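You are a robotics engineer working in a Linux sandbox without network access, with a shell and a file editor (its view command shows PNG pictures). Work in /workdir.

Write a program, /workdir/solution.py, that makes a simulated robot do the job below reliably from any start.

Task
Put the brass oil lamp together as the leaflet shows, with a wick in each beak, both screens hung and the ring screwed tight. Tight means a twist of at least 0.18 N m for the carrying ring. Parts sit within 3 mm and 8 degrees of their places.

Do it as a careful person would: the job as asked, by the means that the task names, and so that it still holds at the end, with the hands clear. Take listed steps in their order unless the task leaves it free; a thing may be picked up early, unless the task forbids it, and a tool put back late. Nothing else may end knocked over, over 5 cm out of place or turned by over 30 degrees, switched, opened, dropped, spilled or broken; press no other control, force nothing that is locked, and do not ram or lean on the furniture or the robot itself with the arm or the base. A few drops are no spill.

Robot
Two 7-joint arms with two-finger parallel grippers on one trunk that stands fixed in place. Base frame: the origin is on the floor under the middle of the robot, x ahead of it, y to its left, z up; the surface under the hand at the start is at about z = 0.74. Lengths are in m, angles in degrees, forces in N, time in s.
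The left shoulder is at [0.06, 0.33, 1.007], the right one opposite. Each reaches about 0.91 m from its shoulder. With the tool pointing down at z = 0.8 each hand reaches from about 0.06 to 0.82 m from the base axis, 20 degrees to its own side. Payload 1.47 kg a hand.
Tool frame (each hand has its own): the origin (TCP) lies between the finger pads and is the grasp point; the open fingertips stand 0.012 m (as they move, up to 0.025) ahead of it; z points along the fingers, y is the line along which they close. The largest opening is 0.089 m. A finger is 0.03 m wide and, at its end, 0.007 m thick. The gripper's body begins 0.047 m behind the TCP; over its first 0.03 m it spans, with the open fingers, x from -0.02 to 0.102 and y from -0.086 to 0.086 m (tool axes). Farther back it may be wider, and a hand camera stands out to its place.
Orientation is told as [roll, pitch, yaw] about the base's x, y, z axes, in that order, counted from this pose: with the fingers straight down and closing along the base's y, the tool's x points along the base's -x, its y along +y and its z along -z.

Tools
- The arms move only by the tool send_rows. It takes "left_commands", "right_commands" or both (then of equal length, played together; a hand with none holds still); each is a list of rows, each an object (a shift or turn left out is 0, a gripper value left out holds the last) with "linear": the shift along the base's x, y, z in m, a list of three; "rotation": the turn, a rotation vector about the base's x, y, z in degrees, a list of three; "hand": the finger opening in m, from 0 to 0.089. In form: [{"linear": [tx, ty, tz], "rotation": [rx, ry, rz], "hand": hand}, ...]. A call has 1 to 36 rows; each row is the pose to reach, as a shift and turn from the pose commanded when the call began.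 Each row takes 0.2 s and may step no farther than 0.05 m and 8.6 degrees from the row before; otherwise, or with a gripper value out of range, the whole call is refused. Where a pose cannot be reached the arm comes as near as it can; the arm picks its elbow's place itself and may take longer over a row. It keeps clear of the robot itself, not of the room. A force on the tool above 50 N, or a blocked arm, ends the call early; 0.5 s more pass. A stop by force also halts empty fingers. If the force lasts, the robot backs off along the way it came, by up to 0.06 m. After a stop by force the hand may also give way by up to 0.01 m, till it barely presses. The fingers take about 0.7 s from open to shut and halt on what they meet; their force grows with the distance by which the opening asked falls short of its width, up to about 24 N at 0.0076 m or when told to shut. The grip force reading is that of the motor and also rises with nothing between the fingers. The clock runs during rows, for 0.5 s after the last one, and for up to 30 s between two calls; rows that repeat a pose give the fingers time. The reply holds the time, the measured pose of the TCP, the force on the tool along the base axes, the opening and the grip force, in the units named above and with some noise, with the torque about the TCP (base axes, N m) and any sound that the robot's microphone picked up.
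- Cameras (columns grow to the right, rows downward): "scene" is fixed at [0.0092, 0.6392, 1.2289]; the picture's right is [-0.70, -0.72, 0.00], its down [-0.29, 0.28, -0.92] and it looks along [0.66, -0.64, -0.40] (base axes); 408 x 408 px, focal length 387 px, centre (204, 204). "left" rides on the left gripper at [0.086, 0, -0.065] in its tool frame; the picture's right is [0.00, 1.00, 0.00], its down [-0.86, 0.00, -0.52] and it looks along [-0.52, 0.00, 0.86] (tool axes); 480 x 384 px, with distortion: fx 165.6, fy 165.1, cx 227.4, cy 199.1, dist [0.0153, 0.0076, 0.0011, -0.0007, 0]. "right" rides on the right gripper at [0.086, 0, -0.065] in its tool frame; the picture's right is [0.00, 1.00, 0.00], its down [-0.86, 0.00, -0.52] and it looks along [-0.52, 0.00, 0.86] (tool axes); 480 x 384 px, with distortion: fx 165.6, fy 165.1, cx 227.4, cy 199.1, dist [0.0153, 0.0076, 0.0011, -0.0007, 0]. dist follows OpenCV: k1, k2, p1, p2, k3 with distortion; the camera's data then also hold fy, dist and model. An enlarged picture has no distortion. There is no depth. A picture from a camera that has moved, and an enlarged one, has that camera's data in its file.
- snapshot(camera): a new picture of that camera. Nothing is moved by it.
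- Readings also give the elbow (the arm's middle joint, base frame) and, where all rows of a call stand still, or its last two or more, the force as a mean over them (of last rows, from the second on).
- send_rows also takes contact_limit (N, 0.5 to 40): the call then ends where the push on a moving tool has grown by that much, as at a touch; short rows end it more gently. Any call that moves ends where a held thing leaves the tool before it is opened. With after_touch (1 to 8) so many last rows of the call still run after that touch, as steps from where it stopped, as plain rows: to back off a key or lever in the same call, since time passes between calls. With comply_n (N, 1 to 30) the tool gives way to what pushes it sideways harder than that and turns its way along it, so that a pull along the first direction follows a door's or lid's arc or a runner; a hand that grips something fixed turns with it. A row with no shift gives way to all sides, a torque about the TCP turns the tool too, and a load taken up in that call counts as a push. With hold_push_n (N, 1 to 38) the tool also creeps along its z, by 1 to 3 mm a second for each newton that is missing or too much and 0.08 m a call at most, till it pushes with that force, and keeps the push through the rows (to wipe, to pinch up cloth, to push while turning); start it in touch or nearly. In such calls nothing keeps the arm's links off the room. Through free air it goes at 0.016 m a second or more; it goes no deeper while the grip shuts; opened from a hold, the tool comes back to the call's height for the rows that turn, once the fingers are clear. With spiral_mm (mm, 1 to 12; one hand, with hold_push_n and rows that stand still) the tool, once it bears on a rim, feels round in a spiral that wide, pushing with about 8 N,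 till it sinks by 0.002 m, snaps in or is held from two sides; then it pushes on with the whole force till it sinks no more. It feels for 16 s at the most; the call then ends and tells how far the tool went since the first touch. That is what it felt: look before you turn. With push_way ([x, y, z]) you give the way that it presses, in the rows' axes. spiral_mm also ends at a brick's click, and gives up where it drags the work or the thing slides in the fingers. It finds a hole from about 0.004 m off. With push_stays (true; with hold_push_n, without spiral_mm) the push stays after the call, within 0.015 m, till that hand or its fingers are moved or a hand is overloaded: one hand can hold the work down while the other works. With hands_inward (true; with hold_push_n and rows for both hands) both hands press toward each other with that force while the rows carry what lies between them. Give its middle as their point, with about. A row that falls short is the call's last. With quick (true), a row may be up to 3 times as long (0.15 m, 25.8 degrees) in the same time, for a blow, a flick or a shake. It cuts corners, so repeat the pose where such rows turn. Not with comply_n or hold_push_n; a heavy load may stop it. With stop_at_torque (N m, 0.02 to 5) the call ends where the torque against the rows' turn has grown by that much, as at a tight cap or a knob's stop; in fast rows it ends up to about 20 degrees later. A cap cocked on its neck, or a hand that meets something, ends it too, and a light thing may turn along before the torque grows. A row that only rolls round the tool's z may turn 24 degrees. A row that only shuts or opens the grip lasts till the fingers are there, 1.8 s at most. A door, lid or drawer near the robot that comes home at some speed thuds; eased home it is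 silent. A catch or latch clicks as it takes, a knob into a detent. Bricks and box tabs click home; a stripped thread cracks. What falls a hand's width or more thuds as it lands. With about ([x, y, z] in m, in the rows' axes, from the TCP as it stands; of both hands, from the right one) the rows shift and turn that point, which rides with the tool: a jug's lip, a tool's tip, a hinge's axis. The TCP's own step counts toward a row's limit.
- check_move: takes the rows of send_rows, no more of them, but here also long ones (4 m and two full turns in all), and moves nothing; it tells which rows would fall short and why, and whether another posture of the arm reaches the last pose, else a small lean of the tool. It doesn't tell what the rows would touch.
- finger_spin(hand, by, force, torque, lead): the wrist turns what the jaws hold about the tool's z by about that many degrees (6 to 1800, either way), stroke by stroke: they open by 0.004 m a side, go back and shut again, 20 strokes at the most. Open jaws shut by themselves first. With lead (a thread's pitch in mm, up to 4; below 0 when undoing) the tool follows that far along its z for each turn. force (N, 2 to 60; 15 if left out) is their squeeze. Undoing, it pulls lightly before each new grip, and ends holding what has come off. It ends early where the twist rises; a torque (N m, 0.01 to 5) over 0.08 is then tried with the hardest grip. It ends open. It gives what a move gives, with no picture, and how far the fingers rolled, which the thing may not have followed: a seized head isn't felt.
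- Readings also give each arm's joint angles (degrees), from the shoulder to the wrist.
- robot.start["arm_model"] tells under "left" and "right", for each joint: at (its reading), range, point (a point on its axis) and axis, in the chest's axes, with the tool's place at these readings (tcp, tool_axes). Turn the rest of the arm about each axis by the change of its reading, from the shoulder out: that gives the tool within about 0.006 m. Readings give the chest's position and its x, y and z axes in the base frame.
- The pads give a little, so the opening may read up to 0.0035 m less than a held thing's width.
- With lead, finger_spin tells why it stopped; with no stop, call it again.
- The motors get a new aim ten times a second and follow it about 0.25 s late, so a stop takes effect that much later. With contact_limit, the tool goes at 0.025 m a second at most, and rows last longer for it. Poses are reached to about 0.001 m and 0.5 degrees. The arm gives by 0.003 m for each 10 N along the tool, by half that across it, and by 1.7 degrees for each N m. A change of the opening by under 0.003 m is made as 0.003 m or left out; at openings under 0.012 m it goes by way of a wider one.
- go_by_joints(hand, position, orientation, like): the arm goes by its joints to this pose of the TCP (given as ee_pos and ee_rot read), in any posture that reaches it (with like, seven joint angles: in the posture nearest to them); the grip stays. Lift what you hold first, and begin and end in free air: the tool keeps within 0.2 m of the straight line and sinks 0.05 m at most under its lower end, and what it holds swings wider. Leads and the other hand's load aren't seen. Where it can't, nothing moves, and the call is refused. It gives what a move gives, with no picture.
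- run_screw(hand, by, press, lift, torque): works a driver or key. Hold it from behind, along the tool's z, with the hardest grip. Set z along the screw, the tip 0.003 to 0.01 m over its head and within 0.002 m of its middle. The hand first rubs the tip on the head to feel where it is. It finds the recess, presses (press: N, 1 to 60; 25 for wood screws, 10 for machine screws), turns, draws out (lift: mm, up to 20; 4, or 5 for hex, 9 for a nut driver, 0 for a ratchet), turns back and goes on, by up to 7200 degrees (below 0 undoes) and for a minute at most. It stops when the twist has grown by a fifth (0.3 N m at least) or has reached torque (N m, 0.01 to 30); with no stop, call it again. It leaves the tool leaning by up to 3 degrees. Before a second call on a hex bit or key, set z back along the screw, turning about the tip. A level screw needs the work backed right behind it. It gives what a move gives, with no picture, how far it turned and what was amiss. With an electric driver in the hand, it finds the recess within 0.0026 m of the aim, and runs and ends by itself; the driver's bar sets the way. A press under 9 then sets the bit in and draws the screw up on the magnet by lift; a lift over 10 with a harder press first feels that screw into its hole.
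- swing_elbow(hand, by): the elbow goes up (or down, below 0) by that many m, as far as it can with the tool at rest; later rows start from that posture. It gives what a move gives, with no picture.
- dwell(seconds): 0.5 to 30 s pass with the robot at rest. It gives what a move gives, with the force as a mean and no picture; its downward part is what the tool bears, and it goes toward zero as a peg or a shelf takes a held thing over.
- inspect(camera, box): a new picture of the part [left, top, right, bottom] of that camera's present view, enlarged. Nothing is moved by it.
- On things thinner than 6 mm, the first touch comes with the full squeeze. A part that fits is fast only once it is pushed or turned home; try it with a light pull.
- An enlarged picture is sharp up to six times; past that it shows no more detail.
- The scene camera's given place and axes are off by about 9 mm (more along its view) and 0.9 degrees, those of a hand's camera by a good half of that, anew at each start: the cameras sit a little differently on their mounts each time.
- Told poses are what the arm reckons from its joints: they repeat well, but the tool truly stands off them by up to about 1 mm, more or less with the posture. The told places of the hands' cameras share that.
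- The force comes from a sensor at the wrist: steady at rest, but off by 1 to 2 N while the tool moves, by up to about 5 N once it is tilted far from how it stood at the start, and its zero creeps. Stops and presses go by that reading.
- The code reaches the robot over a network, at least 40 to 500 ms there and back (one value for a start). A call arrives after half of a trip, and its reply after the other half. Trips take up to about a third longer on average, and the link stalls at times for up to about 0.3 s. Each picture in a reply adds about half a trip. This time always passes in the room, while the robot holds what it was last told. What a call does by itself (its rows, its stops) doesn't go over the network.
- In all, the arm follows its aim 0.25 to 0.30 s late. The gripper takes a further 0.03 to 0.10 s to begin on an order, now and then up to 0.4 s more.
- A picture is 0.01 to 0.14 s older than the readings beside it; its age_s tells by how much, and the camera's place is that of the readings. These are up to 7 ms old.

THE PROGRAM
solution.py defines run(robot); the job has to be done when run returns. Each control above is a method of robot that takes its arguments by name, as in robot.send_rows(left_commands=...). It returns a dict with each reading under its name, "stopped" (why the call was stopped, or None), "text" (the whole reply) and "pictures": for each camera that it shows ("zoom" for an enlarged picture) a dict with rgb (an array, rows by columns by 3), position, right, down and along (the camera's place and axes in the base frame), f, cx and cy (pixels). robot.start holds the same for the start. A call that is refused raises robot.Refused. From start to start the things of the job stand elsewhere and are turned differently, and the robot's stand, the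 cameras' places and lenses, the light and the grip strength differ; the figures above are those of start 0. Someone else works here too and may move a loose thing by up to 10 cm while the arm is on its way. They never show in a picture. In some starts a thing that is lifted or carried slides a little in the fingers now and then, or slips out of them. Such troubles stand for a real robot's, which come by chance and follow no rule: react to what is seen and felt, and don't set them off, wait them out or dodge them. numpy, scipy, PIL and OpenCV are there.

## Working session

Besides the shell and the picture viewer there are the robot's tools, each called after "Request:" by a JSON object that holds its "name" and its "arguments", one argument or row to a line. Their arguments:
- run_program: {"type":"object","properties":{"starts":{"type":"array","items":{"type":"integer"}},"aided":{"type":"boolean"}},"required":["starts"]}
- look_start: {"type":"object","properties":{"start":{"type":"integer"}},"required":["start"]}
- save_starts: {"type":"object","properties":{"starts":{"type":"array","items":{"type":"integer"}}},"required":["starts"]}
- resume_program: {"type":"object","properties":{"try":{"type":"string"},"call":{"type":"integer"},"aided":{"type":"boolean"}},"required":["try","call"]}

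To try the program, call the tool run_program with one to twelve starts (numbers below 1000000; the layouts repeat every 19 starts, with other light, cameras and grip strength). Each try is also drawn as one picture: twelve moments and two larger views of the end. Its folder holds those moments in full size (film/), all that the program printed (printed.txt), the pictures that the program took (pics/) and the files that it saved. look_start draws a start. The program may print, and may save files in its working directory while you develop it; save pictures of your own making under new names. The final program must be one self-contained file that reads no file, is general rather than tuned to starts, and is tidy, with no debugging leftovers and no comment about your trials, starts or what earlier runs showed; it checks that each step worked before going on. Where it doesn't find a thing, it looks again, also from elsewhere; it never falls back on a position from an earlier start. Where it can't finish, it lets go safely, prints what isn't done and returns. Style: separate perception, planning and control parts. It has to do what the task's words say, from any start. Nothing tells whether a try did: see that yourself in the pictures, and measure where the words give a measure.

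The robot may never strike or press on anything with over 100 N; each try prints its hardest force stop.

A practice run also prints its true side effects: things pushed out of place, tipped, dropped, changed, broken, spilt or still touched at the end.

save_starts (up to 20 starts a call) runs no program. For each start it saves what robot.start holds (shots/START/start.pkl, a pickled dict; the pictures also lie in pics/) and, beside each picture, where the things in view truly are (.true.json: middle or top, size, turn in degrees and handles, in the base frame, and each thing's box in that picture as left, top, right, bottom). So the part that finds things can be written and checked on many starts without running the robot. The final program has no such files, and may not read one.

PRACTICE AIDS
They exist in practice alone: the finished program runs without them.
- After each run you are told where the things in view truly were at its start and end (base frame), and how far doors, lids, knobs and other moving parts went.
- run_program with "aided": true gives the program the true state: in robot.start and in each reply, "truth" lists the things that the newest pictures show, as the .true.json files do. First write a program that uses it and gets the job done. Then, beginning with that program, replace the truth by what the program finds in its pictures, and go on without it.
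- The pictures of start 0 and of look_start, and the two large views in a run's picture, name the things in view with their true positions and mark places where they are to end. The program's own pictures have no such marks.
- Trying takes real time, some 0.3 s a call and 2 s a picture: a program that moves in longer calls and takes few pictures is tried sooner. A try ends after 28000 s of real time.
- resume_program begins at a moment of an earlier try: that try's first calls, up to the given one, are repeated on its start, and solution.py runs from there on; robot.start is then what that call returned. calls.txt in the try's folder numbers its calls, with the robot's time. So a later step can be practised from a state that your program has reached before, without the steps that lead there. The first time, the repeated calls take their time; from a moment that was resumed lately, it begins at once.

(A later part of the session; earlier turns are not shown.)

```bash
cd /workdir; cat src/e_planning.py
```

```text
# ======================================================================================
# Planning: grips, seats and the ways to them
# ======================================================================================


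@dataclass(eq=False)
class Grip:
    """The tool's pose in a part's frame, the width between the pads and the middle of their contact."""
    tool: np.ndarray
    width: float
    contact: np.ndarray
    cost: float = 0.0


def grips(width, contact, leans, depth, shift=0, axes=np.eye(4), cost=0.0):
    """Grips that close along y of `axes`, with the camera on either side (sizes in mm, leans in degrees).

    The tool points down and leans over to the +x side. The fingertips reach `depth` past the contact,
    and the pads' middle lies `shift` beside it, towards their upper edge.
    """
    contact, pad = MM * np.array(contact, float), pose((shift * MM, 0, depth * MM - fingertip(width * MM)))
    return [Grip(pose(contact) @ axes @ spin(Y, lean * DEG) @ TOOL_DOWN @ pad @ spin(Z, flip), width * MM, contact, cost)
            for lean in leans for flip in (0, np.pi)]


def about_z(degrees):
    return spin(Z, degrees * DEG)


GRIPS = {
    FOOT: grips(7, (0, 0, 68), (45, 60), 12),
    BALUSTER: grips(24, (0, 0, 37), (37, 42), 8) + grips(33, (0, 0, 12), (70, 85, 100), 7, 5, cost=0.5)
    + grips(33, (0, 0, 12), (130, 180), 7, cost=0.5),
    DISH: grips(22, (0, 0, 19.5), (37, 42), 6, 7),
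    BEAD: grips(26.4, (0, 0, 10), (35, 40), 5, 9) + grips(26.4, (0, 0, 10), (75, 90), 8, 6, cost=0.5),
    FONT: grips(53, (0, 0, 26), (0,), 4, axes=about_z(45)) + grips(53, (0, 0, 26), (30,), 5, 3, about_z(45), 0.3)
    + grips(53, (0, 0, 26), (180,), 2.5, axes=about_z(45), cost=0.5),
    WICK: grips(11.8, (0, 0, 20), (0,), 5.5) + grips(11.8, (0, 0, 22), (25,), 4.8, cost=0.3)
    + grips(11.8, (0, 0, 23.5), (45,), 3.2, -12.8, cost=0.5) + grips(11.8, (0, 0, 20), (98,), 4.5, 10.5, cost=0.3)
    + grips(11.8, (0, 0, 23.5), (30, 65), 3.2, -12.8, cost=0.7) + grips(11.8, (0, 0, 23), (98, 115), 3.5, 12.5, cost=0.7),
    COVER: grips(21, (0, 0, 25), (0,), 9) + grips(21, (0, 0, 25), (25, 45), 5.5, 7, cost=0.3)
    + grips(54, (0, 0, 1.5), (120, 150, 180), 6, cost=0.5),
    ARM: grips(20.8, (0, 0, 14), (0,), 10) + grips(20.8, (0, 0, 15), (-25, 25), 6, cost=0.3)
    + [grip for turn in range(30, 180, 30) for grip in grips(20.8, (0, 0, 17), (0,), 5, axes=about_z(turn), cost=0.3)]
    + [grip for side in (1, -1) for roll, width in ((0, 5.6), (90, 6.9))
       for grip in grips(width, (side * 48, 0, 7), (0, 180), 4, axes=spin(X, roll * DEG), cost=0.5)],
    SCREEN: grips(48, (-1, 0, 1.6), (20, 30, 67, 80, 90), 8) + grips(48, (-1, 0, 8), (20, 30), 6, cost=0.3)
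    + grips(48, (-1, 0, 1.6), (50,), 8, cost=0.35) + grips(48, (-1, 0, 8), (50,), 6, cost=0.5)  # a camera sees these edge on
    + grips(48, (-1, 0, 1.6), (50, 67, 80, 90), 5, cost=0.4) + grips(48, (-1, 0, 1.6), (20, 35, 50), 6, -9, cost=0.4)
    + [grip for roll in (33, -33) for grip in grips(53.5, (-1, 0, 1.3), (50, 67, 85, 100), 6, 0, spin(X, roll * DEG), 0.7)]
    + [grip for roll in (70, -70) for grip in grips(64.2, (-1, 0, 0), (60, 75, 105, 120), 6, 0, spin(X, roll * DEG), 1.1)]
    + grips(8.6, (-14, 0, 8), (-90,), 8, cost=0.3) + grips(8.6, (-14, 0, 8), (-110, -70), 4, cost=0.5)
    + [grip for way in (-90, -60, -30, 0, 30, 60, 90)
       for grip in grips(1.9, (-1, 10 * np.sin(way * DEG), -23), (180 - way,), 6, axes=about_z(90), cost=0.7)],
    RING: grips(6, (0, 0, 53), (0,), 11) + grips(40.8, (0, 0, 36.3), (100,), 4.5, -9, about_z(90))
    + grips(40.8, (0, 0, 36.3), (80, 90, 115), 2.5, -9, about_z(90), 0.4),
}
STACK = {BALUSTER: 40 * MM, DISH: 78 * MM, BEAD: 98 * MM, FONT: 118 * MM, COVER: 148 * MM, ARM: 174 * MM, RING: 196 * MM}
SPARES = ((16 * MM, 0.0), (8 * MM, 0.4))  # how much wider than a part the fingers open, and the cost of that
GOOD_ENOUGH, PASSING, NO_WAY = 1.2, 4.0, 100.0  # costs: of a plan that needs no rival, of a handover, of no plan


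@dataclass(eq=False)
class Seat:
    """Where a part is to go, on a host or else on the table, and how deep it goes in there."""
    host: Thing | None
    local: np.ndarray
    depth: float

    @property
    def frame(self):
        return self.host.frame @ self.local if self.host else self.local

    @property
    def entry(self):
        """How far over the seat a hand comes and goes: clear of it with the part, and clear of the part without."""
        return max(self.depth + 0.025, 0.065)

    def frames(self, shape):
        """All the poses in which a part of this shape fills the seat; on the table it may face any way."""
        frames = self.frame @ symmetries(shape)
        if self.host or (self.frame[2, 2] > 0.99 and not shape.order):
            return frames
        turns = [twist(np.r_[0, 0, 0, 0, 0, yaw], carry(self.frame, shape.middle)) for yaw in np.arange(12) * 30 * DEG]
        return np.concatenate([turn @ frames for turn in turns])


@dataclass(eq=False)
class Reach:
    """A hand's way into a piece of work: tool poses from the entry to the work, and the posture at the entry."""
    cost: float
    hand: object
    target: object
    grip: Grip
    opening: float
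    way: np.ndarray
    posture: np.ndarray


def cheapest(options):
    return min((option for option in options if option), key=lambda option: option.cost, default=None)


def symmetries(shape):
    count = shape.order or 24
    return np.array([spin(Z, 2 * np.pi * i / count) for i in range(count)])


def backed(tools, directions, distances):
    """For each tool pose, the poses at these distances from it along its direction."""
    ways = np.repeat(tools[:, None], len(distances), axis=1)
    ways[..., :3, 3] += np.broadcast_to(directions, (len(tools), 3))[:, None] * np.array(distances)[:, None]
    return ways


def tightness(gaps, roomy=0.012):
    """The cost of passing things so closely."""
    return np.where(gaps > 1.5 * MM, 1.5 * (1 - np.minimum(gaps / roomy, 1)) ** 2, np.inf)


def way_gap(space, ways, boxes):
    """The least gap of the hand along each way, on which it doesn't turn. The work, at its end, is looked at first."""
    gaps, corners = np.full(len(ways), AMPLE), list(np.swapaxes(ways, 0, 1))
    between = [np.linspace(a, b, int(norm((b - a)[:, :3, 3]).max(initial=0) / 0.018) + 2)[1:-1] for a, b in zip(corners, corners[1:])]
    for tools in itertools.chain(corners[::-1], *between):
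        open_ways = np.flatnonzero(gaps > 0)
        gaps[open_ways] = np.minimum(gaps[open_ways], space.hand_gap(tools[open_ways], boxes))
    return gaps


def best_postures(space, ways):
    """For each way, the best posture at its entry and the cost of following it from there (inf if it can't)."""
    postures, costs = np.zeros((len(ways), 7)), np.full(len(ways), np.inf)
    if len(ways) == 0:
        return postures, costs
    chain = space.chain
    entries, index = chain.postures(ways[:, 0])
    q, slack, gap = entries, np.full(len(index), np.inf), np.full(len(index), AMPLE)
    for step in range(ways.shape[1]):
        if len(q) == 0:
            return postures, costs
        q, arrived = chain.track(q, ways[index, step], rounds=6)
        slack, gap = np.minimum(slack, chain.slack(q)), np.minimum(gap, space.arm_gap(q))
        keep = arrived & (slack > 0) & (gap > 3 * MM)
        entries, index, q, slack, gap = entries[keep], index[keep], q[keep], slack[keep], gap[keep]
    strain = 1.5 * (1 - np.minimum(slack / (25 * DEG), 1)) ** 2 + tightness(gap, AMPLE)
    strain += abs(entries[:, [2, 4, 6]]) @ (0.1, 0.15, 0.03)
    for k in np.argsort(-strain):
        postures[index[k]], costs[index[k]] = entries[k], strain[k]
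    return postures, costs


def best_reach(hand, space, target, grip, ways, extras=0.0):
    """The best of the ways to take or leave a part with a grip, or None."""
    near = norm(ways[..., :3, 3] - 0.25 * ways[..., :3, 2] - hand.chain.shoulder).max(axis=1) < 0.75
    near &= space.floor_gap(ways[:, -1], hand_boxes(grip.width)) > MM
    ways, extras = ways[near], np.broadcast_to(extras, len(ways))[near]
    options = np.array([tightness(way_gap(space, ways, hand_boxes(grip.width + spare))) + cost for spare, cost in SPARES])
    costs = grip.cost + extras + options.min(axis=0)
    usable = np.flatnonzero(np.isfinite(costs))
    postures, strains = best_postures(space, ways[usable])
    if not np.isfinite(strains).any():
        return None
    best = np.argmin(costs[usable] + strains)
    k = usable[best]
    opening = grip.width + SPARES[np.argmin(options[:, k])][0]
    return Reach(costs[k] + strains[best], hand, target, grip, opening, ways[k], postures[best])


def plan_pick(hand, space, part, grip):
    """The best way to take a part off the table with a grip: straight down, or along the tool."""
    tools = part.frame @ symmetries(part.shape) @ grip.tool
    tools = tools[tools[:, 2, 2] < -0.3]
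    leaning = tools[tools[:, 2, 2] > -0.97]
    distances = (0.085, 0.05, 0.02, 0)
    ways = np.concatenate([backed(tools, Z, distances), backed(leaning, unit(0.4 * Z - leaning[:, :3, 2]), distances)])
    return best_reach(hand, space, part, grip, ways, 0.3 * (np.arange(len(ways)) >= len(tools)))


def plan_place(hand, space, shape, seat, grip):
    """The best way to lower a part into its seat with a grip."""
    tools = seat.frames(shape) @ grip.tool
    upright = tools[:, 2, 2] < (-0.99 if shape is RING and seat.host else 0.15)
    heights = np.r_[seat.entry, np.linspace(seat.depth, 0, int(seat.depth / 0.05) + 2)]
    return best_reach(hand, space, seat, grip, backed(tools[upright], Z, heights + release_height(shape, seat)))


def release_height(shape, seat):
    """How far over its seat a part is let go: with the font on the rod, the rod's tip would meet the palm."""
    return 2 * MM if shape is FONT and seat.host else 0.0


@dataclass
class World:
    """What is known of the table, the things on it and the hands.

    `lamp` lists the foot and what is on it; `site` is where it is to be built;
    `attempts` counts what has been tried since a part was last put anywhere: picks by hand and grip, pushes by their way.
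    `daring` is how much closer than usual a hand may pass other things.
    """
    table: Table
    hands: list
    things: list = field(default_factory=list)
    lamp: list = field(default_factory=list)
    site: np.ndarray = field(default_factory=lambda: np.array([0.5, 0, TABLE_TOP]))
    tight: bool = False
    attempts: Counter = field(default_factory=Counter)
    daring: float = 0.0

    def other(self, hand):
        return self.hands[hand is self.hands[0]]

    def loose(self, shape=None):
        held = [hand.load for hand in self.hands]
        return [thing for thing in self.things if thing not in self.lamp + held and shape in (None, thing.shape)]

    def mounted(self, shape):
        return [thing for thing in self.lamp if thing.shape is shape]

    def mount(self, part):
        """Counts a part to the lamp."""
        self.things += [part] * (part not in self.things)
        self.lamp.append(part)
        balance_arm(self.lamp)

    def space(self, hand, posture=None, work=(), ignoring=()):
        """The room for a hand, with the other arm where it is or else in the given posture."""
        other = self.other(hand)
        tools, links = other.chain.spheres(other.q if posture is None else posture)
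        things = [thing for thing in self.things if thing not in (hand.load, *work, *ignoring)]
        things.append(Thing(hand_shape(round(other.opening / MM)), tools[0]))
        cloud = cloud_of(things) - (0, 0, 0, self.daring)
        return Space(hand.chain, self.table, np.vstack([links[0], other.chain.column()]), cloud, cloud_of(work))

    def free_space(self, hand, work=(), ignoring=()):
        """The room for a hand once the other one is out of the way."""
        return self.space(hand, self.other(hand).home, work, ignoring)


def cloud_of(things):
    return np.vstack([np.empty((0, 4))] + [thing.cloud for thing in things])


def passable(world, reach):
    """Whether a hand gets from where it waits to the entry of a piece of work."""
    hand = reach.hand
    return plan_travel(world.free_space(hand), hand.home, reach.posture, hand_boxes(reach.opening)) is not None


def free_seats(world, shape):
    """The seats on the lamp that wait for a part of this shape."""
    foot = world.lamp[0]
    if shape is WICK:
        seats = [Seat(world.mounted(FONT)[0], turn @ WICK_SOCKET, 11.6 * MM) for turn in symmetries(FONT)]
    elif shape is SCREEN:
        # The arm tips on the rod: a socket sinks under a screen, and it stands high while the other one is loaded.
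        arm, sag = world.mounted(ARM)[0], 74 * MM * ARM_TIP
        sunk, depth = inverse(arm.frame) @ raised(levelled(arm), -sag), 13.3 * MM + sag * (1 + len(world.mounted(SCREEN)))
        seats = [Seat(arm, sunk @ turn @ SCREEN_SOCKET, depth) for turn in symmetries(ARM)]
    else:
        host = world.mounted(FONT)[0] if shape is ARM else foot
        # The screen arm is to lie square to the right hand's reach, so that this hand gets at both its ends.
        turn = heading(foot.frame[:3, 3] - world.hands[1].chain.shoulder) + np.pi / 2 - heading(host.frame[:2, 0])
        turn -= wrap(turn, np.pi / 2) * (shape is ARM)
        height = foot.frame[2, 3] + STACK[shape] - host.frame[2, 3]
        seats = [Seat(host, pose(height * Z) @ spin(Z, turn), FOOT.height - STACK[shape])]
    return [seat for seat in seats if all(norm(seat.frame[:3, 3] - part.frame[:3, 3]) > 0.02 for part in world.mounted(shape))]


def plan_fetch(world, parts, seats):
    """Shares the seats out among the parts. Returns the easiest pick and its seat, or None.

    The hand that picks a part can seat it, or else pass it to the other hand.
    """
    shape = parts[0].shape

    @cache
    def room(hand, part):
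        return world.free_space(hand, [part]) if part else world.free_space(hand, world.lamp, parts)

    @cache
    def pick(hand, part, grip):
        reach = plan_pick(hand, room(hand, part), part, grip)
        return reach and replace(reach, cost=reach.cost + PASSING * max(world.attempts[hand, grip] - 1, 0))

    @cache
    def place(hand, seat, grip):
        return plan_place(hand, room(hand, None), shape, seat, grip)

    @cache
    def gets_to(reach):
        return passable(world, reach)

    def route(part, seat):
        picks, best, least = [], None, NO_WAY
        for grip in sorted(GRIPS[shape], key=lambda grip: grip.cost):
            if least < GOOD_ENOUGH + 2 * grip.cost:
                break
            for option in filter(None, (pick(hand, part, grip) for hand in world.hands)):
                picks.append(option)
                onward = option.cost < least and place(option.hand, seat, grip)
                if onward and option.cost + onward.cost < least and gets_to(option):
                    best, least = option, option.cost + onward.cost
        for option in sorted(picks, key=lambda option: option.cost)[:8]:
            if option.cost + PASSING < least and gets_to(option):
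< truncated lines 308-332 >
...gaps)]))
    return sorted(options, key=lambda option: option[0])


def plan_meeting(world, giver, part, held, onward):
    """Where one hand passes a part to the other, for one of the onward places: the ways of both, or None."""
    taker, table, random = world.other(giver), world.table, np.random.default_rng(0)
    spaces = {hand: world.free_space(hand, ignoring=[part]) for hand in world.hands}
    giving = backed(held.tool[None], -held.tool[:3, 2], (0, 0.04, 0.085))[0]
    for _, place, taking in mating_grips(part.shape, held, onward)[:3]:
        frames = np.tile(np.eye(4), (6000, 1, 1))
        frames[:, :3, :3] = Rotation.random(len(frames), random).as_matrix()
        frames[:, :3, 3] = random.uniform((table.front + 0.06, -0.25, table.top + 0.1), (0.62, 0.25, table.top + 0.32), (len(frames), 3))
        sides = ((giver, giving, held, SPARES[1][0]), (taker, taking, place.grip, SPARES[0][0]))
        for hand, way, _, _ in sides:
            ahead = frames[:, :3, :3] @ way[0, :3, 2]
            frames = frames[(ahead[:, 2] < 0.1) & (ahead[:, 0] > -0.3) & (ahead[:, 1] * hand.side < 0.1)]
        frames = frames[:250]
        costs, postures = 3 * (frames[:, 2, 3] - table.top), []
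        for hand, way, grip, spare in sides:
            ways, boxes = frames[:, None] @ way, hand_boxes(grip.width + spare)
            gaps = np.minimum(way_gap(spaces[hand], ways[:, [0, -1]], boxes), spaces[hand].floor_gap(ways[:, -1], boxes))
            entries, strains = best_postures(spaces[hand], ways)
            costs = costs + strains + 2 * tightness(gaps - 0.015)
            postures.append(entries)
        for k in np.argsort(costs)[:min(np.isfinite(costs).sum(), 10)]:
            arrived = taker.chain.track(postures[1][k], frames[k] @ taking[-1:], rounds=8)[0]
            if world.space(taker, postures[0][k], ignoring=[part]).arm_gap(np.vstack([postures[1][k], arrived])).min() > 0.01:
                return [Reach(costs[k], hand, part, grip, grip.width + spare, frames[k] @ way, entries[k])
                        for (hand, way, grip, spare), entries in zip(sides, postures)]
    return None


def distances_to(things, spots):
    """How far each spot on the table is from each thing, seen from above."""
    return np.array([cKDTree(thing.cloud[:, :2]).query(spots[:, :2])[0] for thing in things])


def choose_site(world):
    """Where to build the lamp: in good reach of both hands and away from the parts that go on late.

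    Returns the foot's place and the parts that have to be set aside before it can slide there.
    """
    foot, table = world.lamp[0], world.table
    spots = level_grid(np.arange(max(table.front + 0.08, 0.36), 0.64, 0.01), np.arange(-0.16, 0.17, 0.01)).reshape(-1, 3)
    spots = np.vstack([foot.frame[:3, 3], spots])
    things = world.loose()
    paths = np.linspace(spots[0], spots, 20)
    passing = distances_to(things, paths.reshape(-1, 3)).reshape(len(things), *paths.shape[:2])
    distances, blocking = passing[:, -1], passing.min(axis=1) < np.minimum(passing[:, 0] - 0.5 * MM, 0.071)
    costs = 0.7 * (np.arange(len(spots)) > 0) + 3 * abs(spots[:, 1])
    for hand in world.hands:
        costs += (np.maximum(norm((spots - hand.chain.shoulder)[:, :2]) - 0.54, 0) / 0.05) ** 2
    for thing, distance, blocks in zip(things, distances, blocking):
        late = thing.shape in (WICK, COVER, ARM, SCREEN, RING)
        crowding = (1.5 if late else 0.3) * np.maximum(1 - (distance - 0.07) / (0.08 if late else 0.04), 0) ** 2
        moving = np.inf if thing.shape not in GRIPS else 1.5 if thing.frame[2, 2] > 0.99 else 3.0
        costs += np.where(blocks, moving, crowding)
    best = np.argmin(costs)
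    return spots[best], [thing for thing, blocks in zip(things, blocking) if blocks[best]]


def spare_seats(world, part, frames, shared=False):
    """Free spots on the table for a part that lies as in these poses, near it and well away from the lamp's site.

    They are in good reach of one hand, or of both if `shared`.
    """
    table, shape = world.table, part.shape
    spots = level_grid(np.arange(table.front, table.back, 0.03), np.arange(table.right, table.left, 0.03)).reshape(-1, 3)
    room = distances_to([thing for thing in world.things if thing is not part], spots).min(axis=0) - shape.radius
    reach = (np.max if shared else np.min)([norm(spots - hand.chain.shoulder) for hand in world.hands], axis=0)
    away = norm((spots - part.middle)[:, :2])
    costs = away + (away < 0.04) + 4 * np.maximum(0.06 - room, 0) + (4 if shared else 2) * np.maximum(reach - 0.55, 0)
    aside = cKDTree(np.linspace(world.lamp[0].frame[:3, 3], world.site, 20)).query(spots)[0] - shape.radius
    costs += 10 * (~table.holds(spots, shape.radius + 0.04) | (room < 0.025) | (aside < 0.085))
    costs += 10 * (norm(spots - world.site) < shape.radius + 0.15)
    seats = []
    for _ in range(2):
        spot = spots[np.argmin(costs)]
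        costs += 5 * (norm(spots - spot) < 0.15)
        for frame in frames:
            low = np.r_[carry(frame, shape.middle)[:2], carry(frame, shape.vertices)[:, 2].min()]
            seats.append(Seat(None, pose(spot - low) @ frame, 0.05))
    return seats


def natural_rests(shape):
    """How a part is best left on the table: upright, or a screen face up on its hook, sloping or about to sink so."""
    return [spin(Y, -67 * DEG), spin(Y, -87 * DEG)] if shape is SCREEN else [np.eye(4)]


def plan_aside(world, part):
    """The pick and the spare seat for moving a loose part out of the way, or None."""
    return plan_fetch(world, [part], spare_seats(world, part, [part.frame, natural_rests(part.shape)[0]]))


def neighbours(world, parts):
    """The loose parts that lie close to these, the closest first."""
    points = cloud_of(parts)
    gaps = {thing: distances_to([thing], points).min() for thing in world.loose() if thing.shape in GRIPS and thing not in parts}
    return sorted((thing for thing in gaps if gaps[thing] < 0.05), key=gaps.get)


def plan_clearing(world, parts, seats):
    """A move that frees one of the parts for the seats: that of a close neighbour, or of the part itself. Else None."""

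    def fetchable(candidates, gone):
        return plan_fetch(replace(world, things=[thing for thing in world.things if thing not in gone]), candidates, seats)

    crowding = neighbours(world, parts)
    for count, thing in enumerate(crowding, 1):
        if fetchable(parts, crowding[:count]) and (plan := plan_aside(world, thing)):
            return plan
    for part in parts:
        for seat in spare_seats(world, part, [*natural_rests(part.shape), part.frame], shared=True):
            if (plan := plan_fetch(world, [part], [seat])) and fetchable([Thing(part.shape, seat.frame)], [part]):
                return plan
    return None


def push_ways(world, part, length):
    """The ways in which a part can slide this far along the table, among them those along its nearest neighbour, and their costs."""
    things, points = [thing for thing in world.things if thing is not part], part.cloud[:, :3]
    obstacles = cloud_of(things)[:, :3]
    tree = cKDTree(obstacles[obstacles[:, 2] > points[:, 2].min() + 2 * MM])
    neighbour = things[np.argmin(distances_to(things, points).min(axis=1))]
    for way in carry(spin(Z, heading(neighbour.frame[:2, 0])), np.c_[circle(1, 12), np.zeros(12)]):
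        end = part.middle + length * way
        touching = [np.mean(tree.query(points + share * length * way, distance_upper_bound=2.5 * MM)[0] < np.inf)
                    for share in (0, 0.12, 0.3, 0.6, 1)]
        if max(touching) < 1.3 * touching[0] + 0.015 and world.table.holds(end, part.shape.radius):
            room = distances_to(things, points + length * way).min()
            crowding = 2 * (room < 3 * MM) + 30 * max(0.05 - room, 0) + 30 * max(0.2 - norm((end - world.site)[:2]), 0)
            crowding += sum(PASSING / 2 for edge in (0.01, 0.025, 0.04) if not world.table.holds(end, part.shape.radius + edge))
            yield way, crowding + PASSING * world.attempts[tuple(way.round(1))]


@cache
def pushers(band_mm):
    """Poses of shut fingers that push along x with their lowest band, from the origin, and half the width of that band."""
    points, tools, halves = hand_shape(0).cloud[:, :3], [], []
    for yaw, lean in itertools.product(range(0, 360, 30), (0, 25, 45)):
        for roll in range(0, 360 if lean else 1, 90):
            tool = about_z(yaw) @ spin(Y, lean * DEG) @ TOOL_DOWN @ about_z(roll)
            tips, body = carry(tool, points[points[:, 2] > -0.03]), carry(tool, points[points[:, 2] < -0.045])
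            tips = tips[tips[:, 2] < tips[:, 2].min() + band_mm * MM]
            low, high = tips.min(axis=0), tips.max(axis=0)
            if body[:, 2].min() > low[2] + 0.015:
                tools.append(pose(-np.array([high[0], (low[1] + high[1]) / 2, low[2]])) @ tool)
                halves.append((high[1] - low[1]) / 2)
    return np.array(tools), np.array(halves)


def plan_nudge(world, part, length=0.045):
    """How shut fingers can push a part into more room, or None. The push is short, in case a stand goes along."""
    table, boxes, points = world.table, hand_boxes(0.0), part.cloud[:, :3]
    top = points[:, 2].max() - table.top
    heights = [2 * MM] + [height for height in (12 * MM, min(top - 7 * MM, 0.03)) if 11 * MM < height < top - 6 * MM]
    steps = [(0, 0.085), (0, 0.03), (0, 0), (0.03, 0), (length + 0.006, 0), (length - 0.004, 0.085)]
    ways, costs = [], []
    for way, cost in push_ways(world, part, length):
        start = pose((part.middle + way * (np.min((points - part.middle) @ way) - 0.006)) * (1, 1, 0)) @ spin(Z, heading(way))
        for height, side in itertools.product(heights, (0, -1, 1, -2, 2)):
            tools, halves = pushers(max(round((part.middle[2] - table.top - height) / MM), 4))
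            tools = backed(tools, Y * np.sign(side) * (halves[:, None] + (5 * abs(side) - 8) * MM), [1])[:, 0]
            ways.append(np.stack([start @ pose((along, 0, table.top + height + up)) @ tools for along, up in steps], axis=1))
            costs.append(cost + 40 * height + 0.5 * side ** 2 + 2 * (1 + tools[:, 2, 2]) + 70 * np.maximum(0.016 - halves, 0))
    if not ways:
        return None
    ways, costs = np.concatenate(ways), np.concatenate(costs)
    for batch in np.array_split(np.argsort(costs), len(costs) // 400 + 1):
        options, paths = [], ways[batch]
        for hand in world.hands:
            space = world.free_space(hand, ignoring=[part])
            totals = costs[batch] + tightness(np.minimum(way_gap(space, paths, boxes), 3 * box_gap(paths[:, 2], boxes, part.cloud)))
            usable = np.argsort(totals)[:min(np.isfinite(totals).sum(), 60)]
            options.append(cheapest(Reach(totals[k] + strain, hand, part, None, 0.0, paths[k], posture)
                                    for k, posture, strain in zip(usable, *best_postures(space, paths[usable])) if np.isfinite(strain)))
        if best := cheapest(option for option in options if option and passable(world, option)):
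            return best
    return None


def plan_shift(world):
    """The best way to take the foot low by its rod, slide it to the site and leave it there, or None.

    The fingers should push the rod ahead of a pad: if they draw it by friction, it creeps out of them.
    """
    foot, picks = world.lamp[0], []
    shift = (world.site - foot.frame[:3, 3]) * (1, 1, 0)
    for hand, grip in itertools.product(world.hands, GRIPS[FOOT]):
        tools = foot.frame @ symmetries(FOOT) @ grip.tool
        taking = backed(tools, unit(0.4 * Z - tools[:, :3, 2]), (0.085, 0))
        sliding = [pose(share * shift) @ taking[:, 1:] for share in (0.25, 0.5, 0.75, 1)]
        ways = np.concatenate([taking, *sliding, pose(shift) @ taking[:, :1]], axis=1)
        rod = tightness(3 * box_gap(taking[0], hand_boxes(grip.width + SPARES[0][0]), foot.cloud).min())
        drag = 2 * abs(np.cross(tools[:, :3, 1], unit(shift))[:, 2])
        picks.append(best_reach(hand, world.free_space(hand, ignoring=[foot]), foot, grip, ways, rod + drag))
    return cheapest(pick for pick in picks if pick and passable(world, pick))


def seated_tool(hand, seat):
    """The tool's pose that brings its load into a seat with the least turn."""
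    part = hand.load
    if part.shape.order and part.shape is not RING:
        frames = seat.frame @ symmetries(part.shape)
        return frames[np.argmin(norm(turn_between(part.frame, frames)))] @ hand.grip.tool
    turn = Rotation.align_vectors(seat.frame[:3, 2], part.frame[:3, 2])[0].as_matrix()
    return pose(seat.frame[:3, 3], turn @ part.frame[:3, :3]) @ hand.grip.tool


def plan_stop(hand, space, tools, extras):
    """The best posture for waiting with open fingers at one of these tool poses, or None."""
    postures, costs = best_postures(space, np.array(tools)[:, None])
    costs += extras + tightness(space.hand_gap(np.array(tools), hand_boxes(FULL_OPENING)) - 0.01)
    return postures[np.argmin(costs)] if np.isfinite(costs).any() else None


def plan_home(world, hand):
    """Where a hand waits, out of the other one's way, with its camera on the lamp's site."""
    options = list(itertools.product((0.31, 0.35), (0.38, 0.34, 0.30), (15, 5, -5)))
    tools = []
    for x, y, tilt in options:
        place = np.array([x, hand.side * y, world.table.top + 0.37])
        tools.append(pose(place) @ spin(Z, heading(world.site - place)) @ spin(Y, -tilt * DEG) @ TOOL_DOWN)
    posture = plan_stop(hand, world.space(hand), tools, np.array(options) @ (2, -6, -0.02))
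    return hand.home if posture is None else posture


def plan_lookout(world, hand, eye, yaw, dip):
    """The posture that puts a hand's camera at or near a point, looking this way, or None."""
    options = list(itertools.product((0, 10, 20), (0, 0.04, 0.08)))
    mount, tools = hand.camera.told, []
    for turn, back in options:
        frame = spin(Z, hand.side * (yaw + turn) * DEG) @ spin(Y, dip * DEG - np.arcsin(mount[2, 2])) @ TOOL_DOWN
        tools.append(pose(eye - back * X - carry(frame, mount[:3, 3])) @ frame)
    return plan_stop(hand, world.space(hand), tools, np.array(options) @ (0.06, 15))


def far_lookouts(table, hand, shift):
    """Where a hand's camera surveys its half of the table from: places, yaws and dips (degrees)."""
    middle = np.array([table.front, table.right + (0.86 if hand.side > 0 else 0.38), table.top + 0.385])
    return [(middle + (x + shift[0], hand.side * (y + shift[1]), 0), yaw, dip)
            for x, y, yaw, dip in ((0.02, 0, 0, 58), (0.14, -0.07, 10, 50), (0.47, -0.03, 170, 66), (0.30, 0.03, 180, 59))]


def near_lookouts(thing, hand):
    """Where a hand's camera sees a thing from, close and from all sides: places, yaws and dips (degrees)."""
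    return [(thing.middle - 0.25 * (about_z(hand.side * yaw) @ spin(Y, dip * DEG))[:3, 0], yaw, dip)
            for yaw, dip in ((-55, 48), (0, 75), (55, 48), (170, 58))]
```

```bash
cd /workdir; cat src/d_kinematics.py; cat dev/wlog.py
```

```text
# ======================================================================================
# Planning: the arms' kinematics and the robot's shape
# ======================================================================================

AMPLE = 0.03  # gaps are counted up to this width
FULL_OPENING = 0.089


class Chain:
    """Kinematics of one arm. Joint angles come in stacks, one posture a row."""

    def __init__(self, model, chest):
        self.zero = np.radians(model["at"])
        self.low, self.high = np.radians(model["range"]).T
        self.points = carry(chest, model["point"])
        self.axes = unit(np.array(model["axis"], float) @ chest[:3, :3].T)
        tool_axes = Rotation.from_matrix(np.array(model["tool_axes"]).T).as_matrix()
        self.tool = chest @ pose(model["tcp"], tool_axes)
        self.skews = np.cross(np.eye(3), self.axes[:, None])
        self.shoulder = self.points[0]
        self.sense, self.roll_sense = np.sign(self.axes[0, 2]), np.sign(self.axes[6] @ self.tool[:3, 2])

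    def forward(self, q):
        """The tool's poses, and the points and directions of the joints' axes."""
        change = (np.atleast_2d(q) - self.zero)[..., None, None]
        turns = np.eye(3) + np.sin(change) * self.skews + (1 - np.cos(change)) * (self.skews @ self.skews)
        count = len(turns)
        points, axes = np.empty((2, count, 7, 3))
        turn, place, previous = np.tile(np.eye(3), (count, 1, 1)), self.points[0], self.points[0]
        for i in range(7):
            place = place + turn @ (self.points[i] - previous)
            points[:, i], axes[:, i], previous = place, turn @ self.axes[i], self.points[i]
            turn = turn @ turns[:, i]
        tools = np.tile(np.eye(4), (count, 1, 1))
        tools[:, :3, :3] = turn @ self.tool[:3, :3]
        tools[:, :3, 3] = place + turn @ (self.tool[:3, 3] - previous)
        return tools, points, axes

    def track(self, q, goals, rounds=3):
        """Least joint motion towards the goals, as the robot follows rows. Also tells which arrived."""
        q = np.array(np.atleast_2d(q), float)
        for done in range(rounds + 1):
            tools, points, axes = self.forward(q)
            error = np.hstack([goals[:, :3, 3] - tools[:, :3, 3], 0.3 * turn_between(tools, goals)])
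            if done == rounds or norm(error).max() < 0.1 * MM:
                break
            rates = np.concatenate([np.cross(axes, tools[:, None, :3, 3] - points), 0.3 * axes], axis=2)
            gram = np.swapaxes(rates, 1, 2) @ rates + 2e-5 * np.eye(6)
            step = (rates @ np.linalg.solve(gram, error[..., None]))[..., 0]
            q += step * np.minimum(1, 0.45 / np.maximum(abs(step).max(axis=1, keepdims=True), 1e-9))
        return q, norm(error) < 0.5 * MM

    def postures(self, goals):
        """Elbow-up postures that reach the goals, with the index of the goal that each reaches."""
        goals = np.asarray(goals)
        swivels = np.radians([(0, 10), (40, 30), (-40, 30), (40, -30), (-40, -30), (75, 45), (-75, 45)])
        index = np.repeat(np.arange(len(goals)), len(swivels))
        goals, (swivel, lean) = goals[index], np.tile(swivels, (len(goals), 1)).T
        wrist = goals[:, :3, 3] - 0.25 * goals[:, :3, 2] - self.shoulder
        q = np.tile(np.radians([0, 0, 0, 100, 0, 70, 0]), (len(goals), 1))
        q[:, 0] = self.sense * np.arctan2(wrist[:, 1], wrist[:, 0]) + swivel
        q[:, 1], q[:, 2] = lean, -swivel
        for _ in range(2):
            tools, _, axes = self.forward(q)
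            q[:, 6] += np.sum(turn_between(tools, goals) * axes[:, 6], axis=1)
        q, arrived = self.track(q, goals, rounds=16)
        q[:, 6] = wrap(q[:, 6])
        keep = arrived & (self.slack(q) > 0)
        return q[keep], index[keep]

    def slack(self, q):
        """How far postures are from the joints' ends, a stretched elbow and a straight or folded wrist."""
        low = np.maximum(self.low + 5 * DEG, np.radians([-180, -100, -180, 36, -135, 6, -180]))
        high = np.minimum(self.high - 5 * DEG, np.radians([180, 100, 180, 169, 135, 168, 180]))
        return np.minimum(q - low, high - q).min(axis=-1)

    def spheres(self, q):
        """Spheres (x, y, z, radius) that cover the arm from its shoulder to its flange."""
        tools, points, axes = self.forward(q)
        shoulder, upper, elbow, wrist, hub = (points[:, i] for i in (0, 2, 3, 4, 6))
        forearm = wrist - 0.17 * axes[:, 4] * np.sign(np.sum(axes[:, 4] * (wrist - elbow), axis=1))[:, None]
        flange = tools[:, :3, 3] - 0.17 * tools[:, :3, 2]
        spheres = []
        for a, b, radii in ((shoulder, upper, (0.105, 0.095, 0.07, 0.07)), (elbow, forearm, (0.092, 0.088, 0.07)),
                            (forearm, wrist, (0.055, 0.055, 0.06, 0.068)), (wrist, hub, (0.068, 0.052, 0.052)),
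                            (hub, flange, (0.052, 0.047, 0.047))):
            for i, radius in enumerate(radii):
                spheres.append(np.c_[a + (b - a) * i / (len(radii) - 1), np.full(len(a), radius)])
        return tools, np.stack(spheres, axis=1)

    def column(self):
        return np.array([[*(self.shoulder - drop * Z), 0.07] for drop in (0.08, 0.14, 0.2, 0.26)])


def fingertip(opening):
    """How far the fingertips stand ahead of the tool's origin."""
    return np.sqrt(0.055 ** 2 - (opening / 2 - 0.009) ** 2) - 0.0302


def hand_boxes(opening):
    """The gripper as boxes in the tool's frame: their poses and half sizes. The pads come first."""
    half, tip = opening / 2 / MM, fingertip(opening) / MM
    finger = [(16, half, half + 7, tip - 41, tip), (9, half + 7, half + 14, tip - 45, tip - 6),
              (14, half + 2, half + 24, tip - 62, tip - 41), (8, half + 18, half + 47, tip - 98, tip - 54),
              (14, 13 + max(half - 11, 0) / 2, half + 14, -50, tip - 50)]
    spans = [((-x, x), sorted((side * y0, side * y1)), (z0, z1)) for x, y0, y1, z0, z1 in finger for side in (1, -1)]
    spans += [((-23, 23), (-51, 51), (-62, -47)), ((-28, 28), (-51, 51), (-90, -62)),
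              ((-36, 36), (-50, 50), (-150, -90)), ((-56, -28), (-17, 17), (-116, -79))]
    spans = np.array(spans) * MM
    poses = [pose(middle) for middle in spans.mean(axis=2)]
    poses += [pose((0.088, 0, -0.079)) @ spin(Y, -31 * DEG), pose((0.056, 0, -0.103)) @ spin(Y, -33 * DEG)]
    halves = np.vstack([np.diff(spans)[..., 0] / 2, (0.015, 0.015, 0.015), (0.028, 0.007, 0.005)])
    return np.array(poses), halves


HAND_SPHERES = np.array([(0, 0, -0.115, 0.065), (0, 0.04, -0.06, 0.05), (0, -0.04, -0.06, 0.05), (0, 0.035, -0.005, 0.035),
                         (0, -0.035, -0.005, 0.035), (0.088, 0, -0.079, 0.028), (0.055, 0, -0.1, 0.025)])


def hand_spheres(tools):
    centres = np.einsum("nij,kj->nki", tools[:, :3, :3], HAND_SPHERES[:, :3]) + tools[:, None, :3, 3]
    return np.concatenate([centres, np.tile(HAND_SPHERES[:, 3:], (len(tools), 1, 1))], axis=2)


@cache
def hand_shape(opening_mm):
    return Shape("hand", None, box_corners(hand_boxes(opening_mm * MM)).reshape(-1, 8, 3), grain=4 * MM)


def box_corners(boxes):
    poses, halves = boxes
    return ((CORNERS * halves[:, None]) @ np.swapaxes(poses[:, :3, :3], 1, 2) + poses[:, None, :3, 3]).reshape(-1, 3)


def box_gap(tools, boxes, cloud):
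    """The gap between boxes that ride on the tool and a cloud of small spheres, for each tool pose."""
    poses, halves = boxes
    corners = box_corners(boxes)
    low, high = np.float32([corners.min(axis=0) - AMPLE, corners.max(axis=0) + AMPLE])[..., None]
    turns = np.float32(np.concatenate(poses[:, :3, :3], axis=1).T)
    shifts, halves = np.float32([np.einsum("bi,bij->bj", poses[:, :3, 3], poses[:, :3, :3]), halves])[..., None]
    middles, span = tools[:, :3, 3], norm(corners).max() + AMPLE
    gaps = np.full(len(tools), AMPLE)
    if len(tools) == 0 or len(cloud) == 0:
        return gaps
    cloud = cloud[np.all((cloud[:, :3] > middles.min(axis=0) - span) & (cloud[:, :3] < middles.max(axis=0) + span), axis=1)]
    points = cloud[:, :3].T.astype(np.float32)
    for i, tool in enumerate(tools.astype(np.float32)):
        local = tool[:3, :3].T @ (points - tool[:3, 3:])
        inside = np.flatnonzero(np.all((local > low) & (local < high), axis=0))
        if len(inside):
            beyond = np.maximum(abs((turns @ local[:, inside]).reshape(len(poses), 3, -1) - shifts) - halves, 0)
            gaps[i] = min(AMPLE, (np.sqrt((beyond ** 2).sum(axis=1).min(axis=0)) - cloud[inside, 3]).min())
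    return gaps


class Space:
    """The room as one arm meets it: the table, the walls, the other arm's links and two clouds of things.

    `work` is what the hand is meant to come close to; gaps to it count threefold.
    """

    def __init__(self, chain, table, other_arm, things, work):
        self.chain, self.table, self.other_arm, self.things, self.work = chain, table, other_arm, things, work
        self.tree = cKDTree(np.vstack([things, work])[::11, :3])

    def wall_gap(self, points):
        return np.minimum(points[..., 1] - self.table.right, self.table.back - points[..., 0]) - 0.012

    def floor_gap(self, tools, boxes):
        """How high the boxes stay over the table, for each tool pose."""
        return (tools[:, 2, :3] @ box_corners(boxes).T).min(axis=1) + tools[:, 2, 3] - self.table.top

    def hand_gap(self, tools, boxes):
        """The gap between the boxes and the things and walls, for each tool pose."""
        walls = self.wall_gap(box_corners(boxes) @ np.swapaxes(tools[:, :3, :3], 1, 2) + tools[:, None, :3, 3])
        return np.min([walls.min(axis=1), box_gap(tools, boxes, self.things), 3 * box_gap(tools, boxes, self.work)], axis=0)

    def arm_gap(self, q):
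        """The gap between the arm's links and everything else, the robot included, for each posture."""
        tools, links = self.chain.spheres(q)
        hand = hand_spheres(tools)
        own = np.concatenate([links[:, :4], np.tile(self.chain.column(), (len(links), 1, 1))], axis=1)
        room = np.minimum(self.wall_gap(links), links[..., 2] - self.table.top) - links[..., 3]
        things = self.tree.query(links[:, 2:, :3], eps=0.03, distance_upper_bound=0.14)[0] - links[:, 2:, 3] - 0.008
        gaps = [room.min(axis=1), things.min(axis=1),
                sphere_gap(hand, self.other_arm) - 0.02, sphere_gap(links, self.other_arm) - 0.02,
                sphere_gap(links, self.other_arm[:3]) - 0.07,  # the robot keeps wide of the other shoulder
                sphere_gap(np.concatenate([hand, links[:, 10:]], axis=1), own) + 0.02,
                sphere_gap(hand[:, 5:], links[:, 5:10]) + 0.01]
        return np.minimum(np.min(gaps, axis=0), AMPLE)


def sphere_gap(a, b):
    """The least gap between two sets of spheres, for each set of the stack a."""
    return (norm(a[:, :, None, :3] - b[..., None, :, :3]) - a[..., 3:] - b[..., None, :, 3]).min(axis=(1, 2))


def joint_way(a, b, stride=2.5 * DEG):
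    """Postures along the straight way in joint space; the outer joints move the hand less."""
    count = int(np.max(abs(b - a) * (1, 1, 0.8, 0.8, 0.5, 0.5, 0.3)) / stride) + 2
    return np.linspace(a, b, count)


def effort(a, b):
    return norm((b - a) * (1, 1, 0.8, 0.8, 0.5, 0.5, 0.35))


def plan_travel(space, start, goal, boxes):
    """Postures that lead from start to goal by straight joint moves through free space, or None."""
    chain = space.chain
    ends = np.array([start, goal])
    tools = chain.forward(ends)[0]

    def clearance(frames):
        return np.minimum(space.hand_gap(frames, boxes), space.floor_gap(frames, boxes))

    hand_ends, arm_ends = clearance(tools), space.arm_gap(ends)

    def free(a, b):
        way = joint_way(a, b)
        way_tools = chain.forward(way)[0]
        apart = norm(way_tools[:, None, :3, 3] - tools[:, :3, 3])
        need = np.minimum((hand_ends - 0.002 + 0.25 * apart).min(axis=1), 0.025)
        return (np.all(space.arm_gap(way) > min(arm_ends.min() - 0.004, 0.005))
                and np.all(clearance(way_tools) > need))

    if free(start, goal):
        return [goal]
    seeds = np.array([start, goal, (2 * start + goal) / 3, (start + 2 * goal) / 3])
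    seed_tools = chain.forward(seeds)[0]
    nodes, random = [start, goal], np.random.default_rng(0)
    for height in (0.12, 0.2, 0.28, 0.36):
        for pull in (0, 0.12):
            lifted = seed_tools.copy()
            lifted[:, 2, 3] = np.maximum(lifted[:, 2, 3], space.table.top + height)
            lifted[:, :3, 3] -= pull * unit((lifted[:, :3, 3] - chain.shoulder) * (1, 1, 0))
            nodes.extend(chain.track(seeds, lifted, rounds=8)[0])
    for back in (0.06, 0.12):
        nodes.extend(chain.track(ends, tools @ pose(-back * Z), rounds=8)[0])
    upright = np.radians([0, -10, 0, 100, 0, 85, 0]) + seeds * (1, 0, 1, 0, 0, 0, 1)
    nodes.extend(upright)
    nodes.extend(upright[random.integers(4, size=40)] + random.normal(size=(40, 7)) * 0.35)
    nodes = np.array(nodes)
    usable = (chain.slack(nodes) > -3 * DEG) & (space.arm_gap(nodes) > 0.005)
    stops = chain.forward(nodes)[0]
    usable &= (clearance(stops) > 0.02) & (stops[:, 0, 3] > 0.18) & (stops[:, 2, 3] < chain.shoulder[2] + 0.3)
    nodes = np.vstack([ends, nodes[2:][usable[2:]]])
    costs, proven = effort(nodes[:, None], nodes) + 0.25, set()
    for _ in range(150):
        route = cheapest_route(costs)
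        if route is None:
            return None
        for leg in zip(route, route[1:]):
            if leg not in proven and not free(*nodes[list(leg)]):
                costs[leg] = costs[leg[::-1]] = np.inf
                break
            proven.add(leg)
        else:
            return list(nodes[route[1:]])
    return None


def cheapest_route(costs):
    """The cheapest sequence of nodes from node 0 to node 1, or None."""
    before = shortest_path(costs, indices=0, return_predecessors=True)[1]
    route = [1]
    while route[0] > 0:
        route.insert(0, int(before[route[0]]))
    return route if route[0] == 0 else None

# world_at(run, n): the planner's world at a logged view
__name__='x'
exec(open('/workdir/dev/tplan.py').read())
def world_at(run,n):
    d=pickle.load(open(f'runs/{run}/log.pkl','rb')); s=int(run.split('start')[1])%19; st=pickle.load(open(f'shots/{s}/start.pkl','rb'))
    n=max(k for k in d['views'] if k<=n)
    w=World(Table(**d['table']),[H(st,x) for x in('left','right')],as_things(d['views'][n]['things']))
    foot=w.loose(FOOT)[0]; w.site=foot.frame[:3,3].copy()
    w.lamp=[foot]+sorted([t for t in w.things if t is not foot and t.shape.colour==BRASS and t.middle[2]>.79 and norm((t.middle-foot.middle)[:2])<.1],key=lambda t:ORDER.index(t.shape))
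    for h in w.hands: h.camera=None; h.q=h.home=plan_home(w,h)
    return w
```

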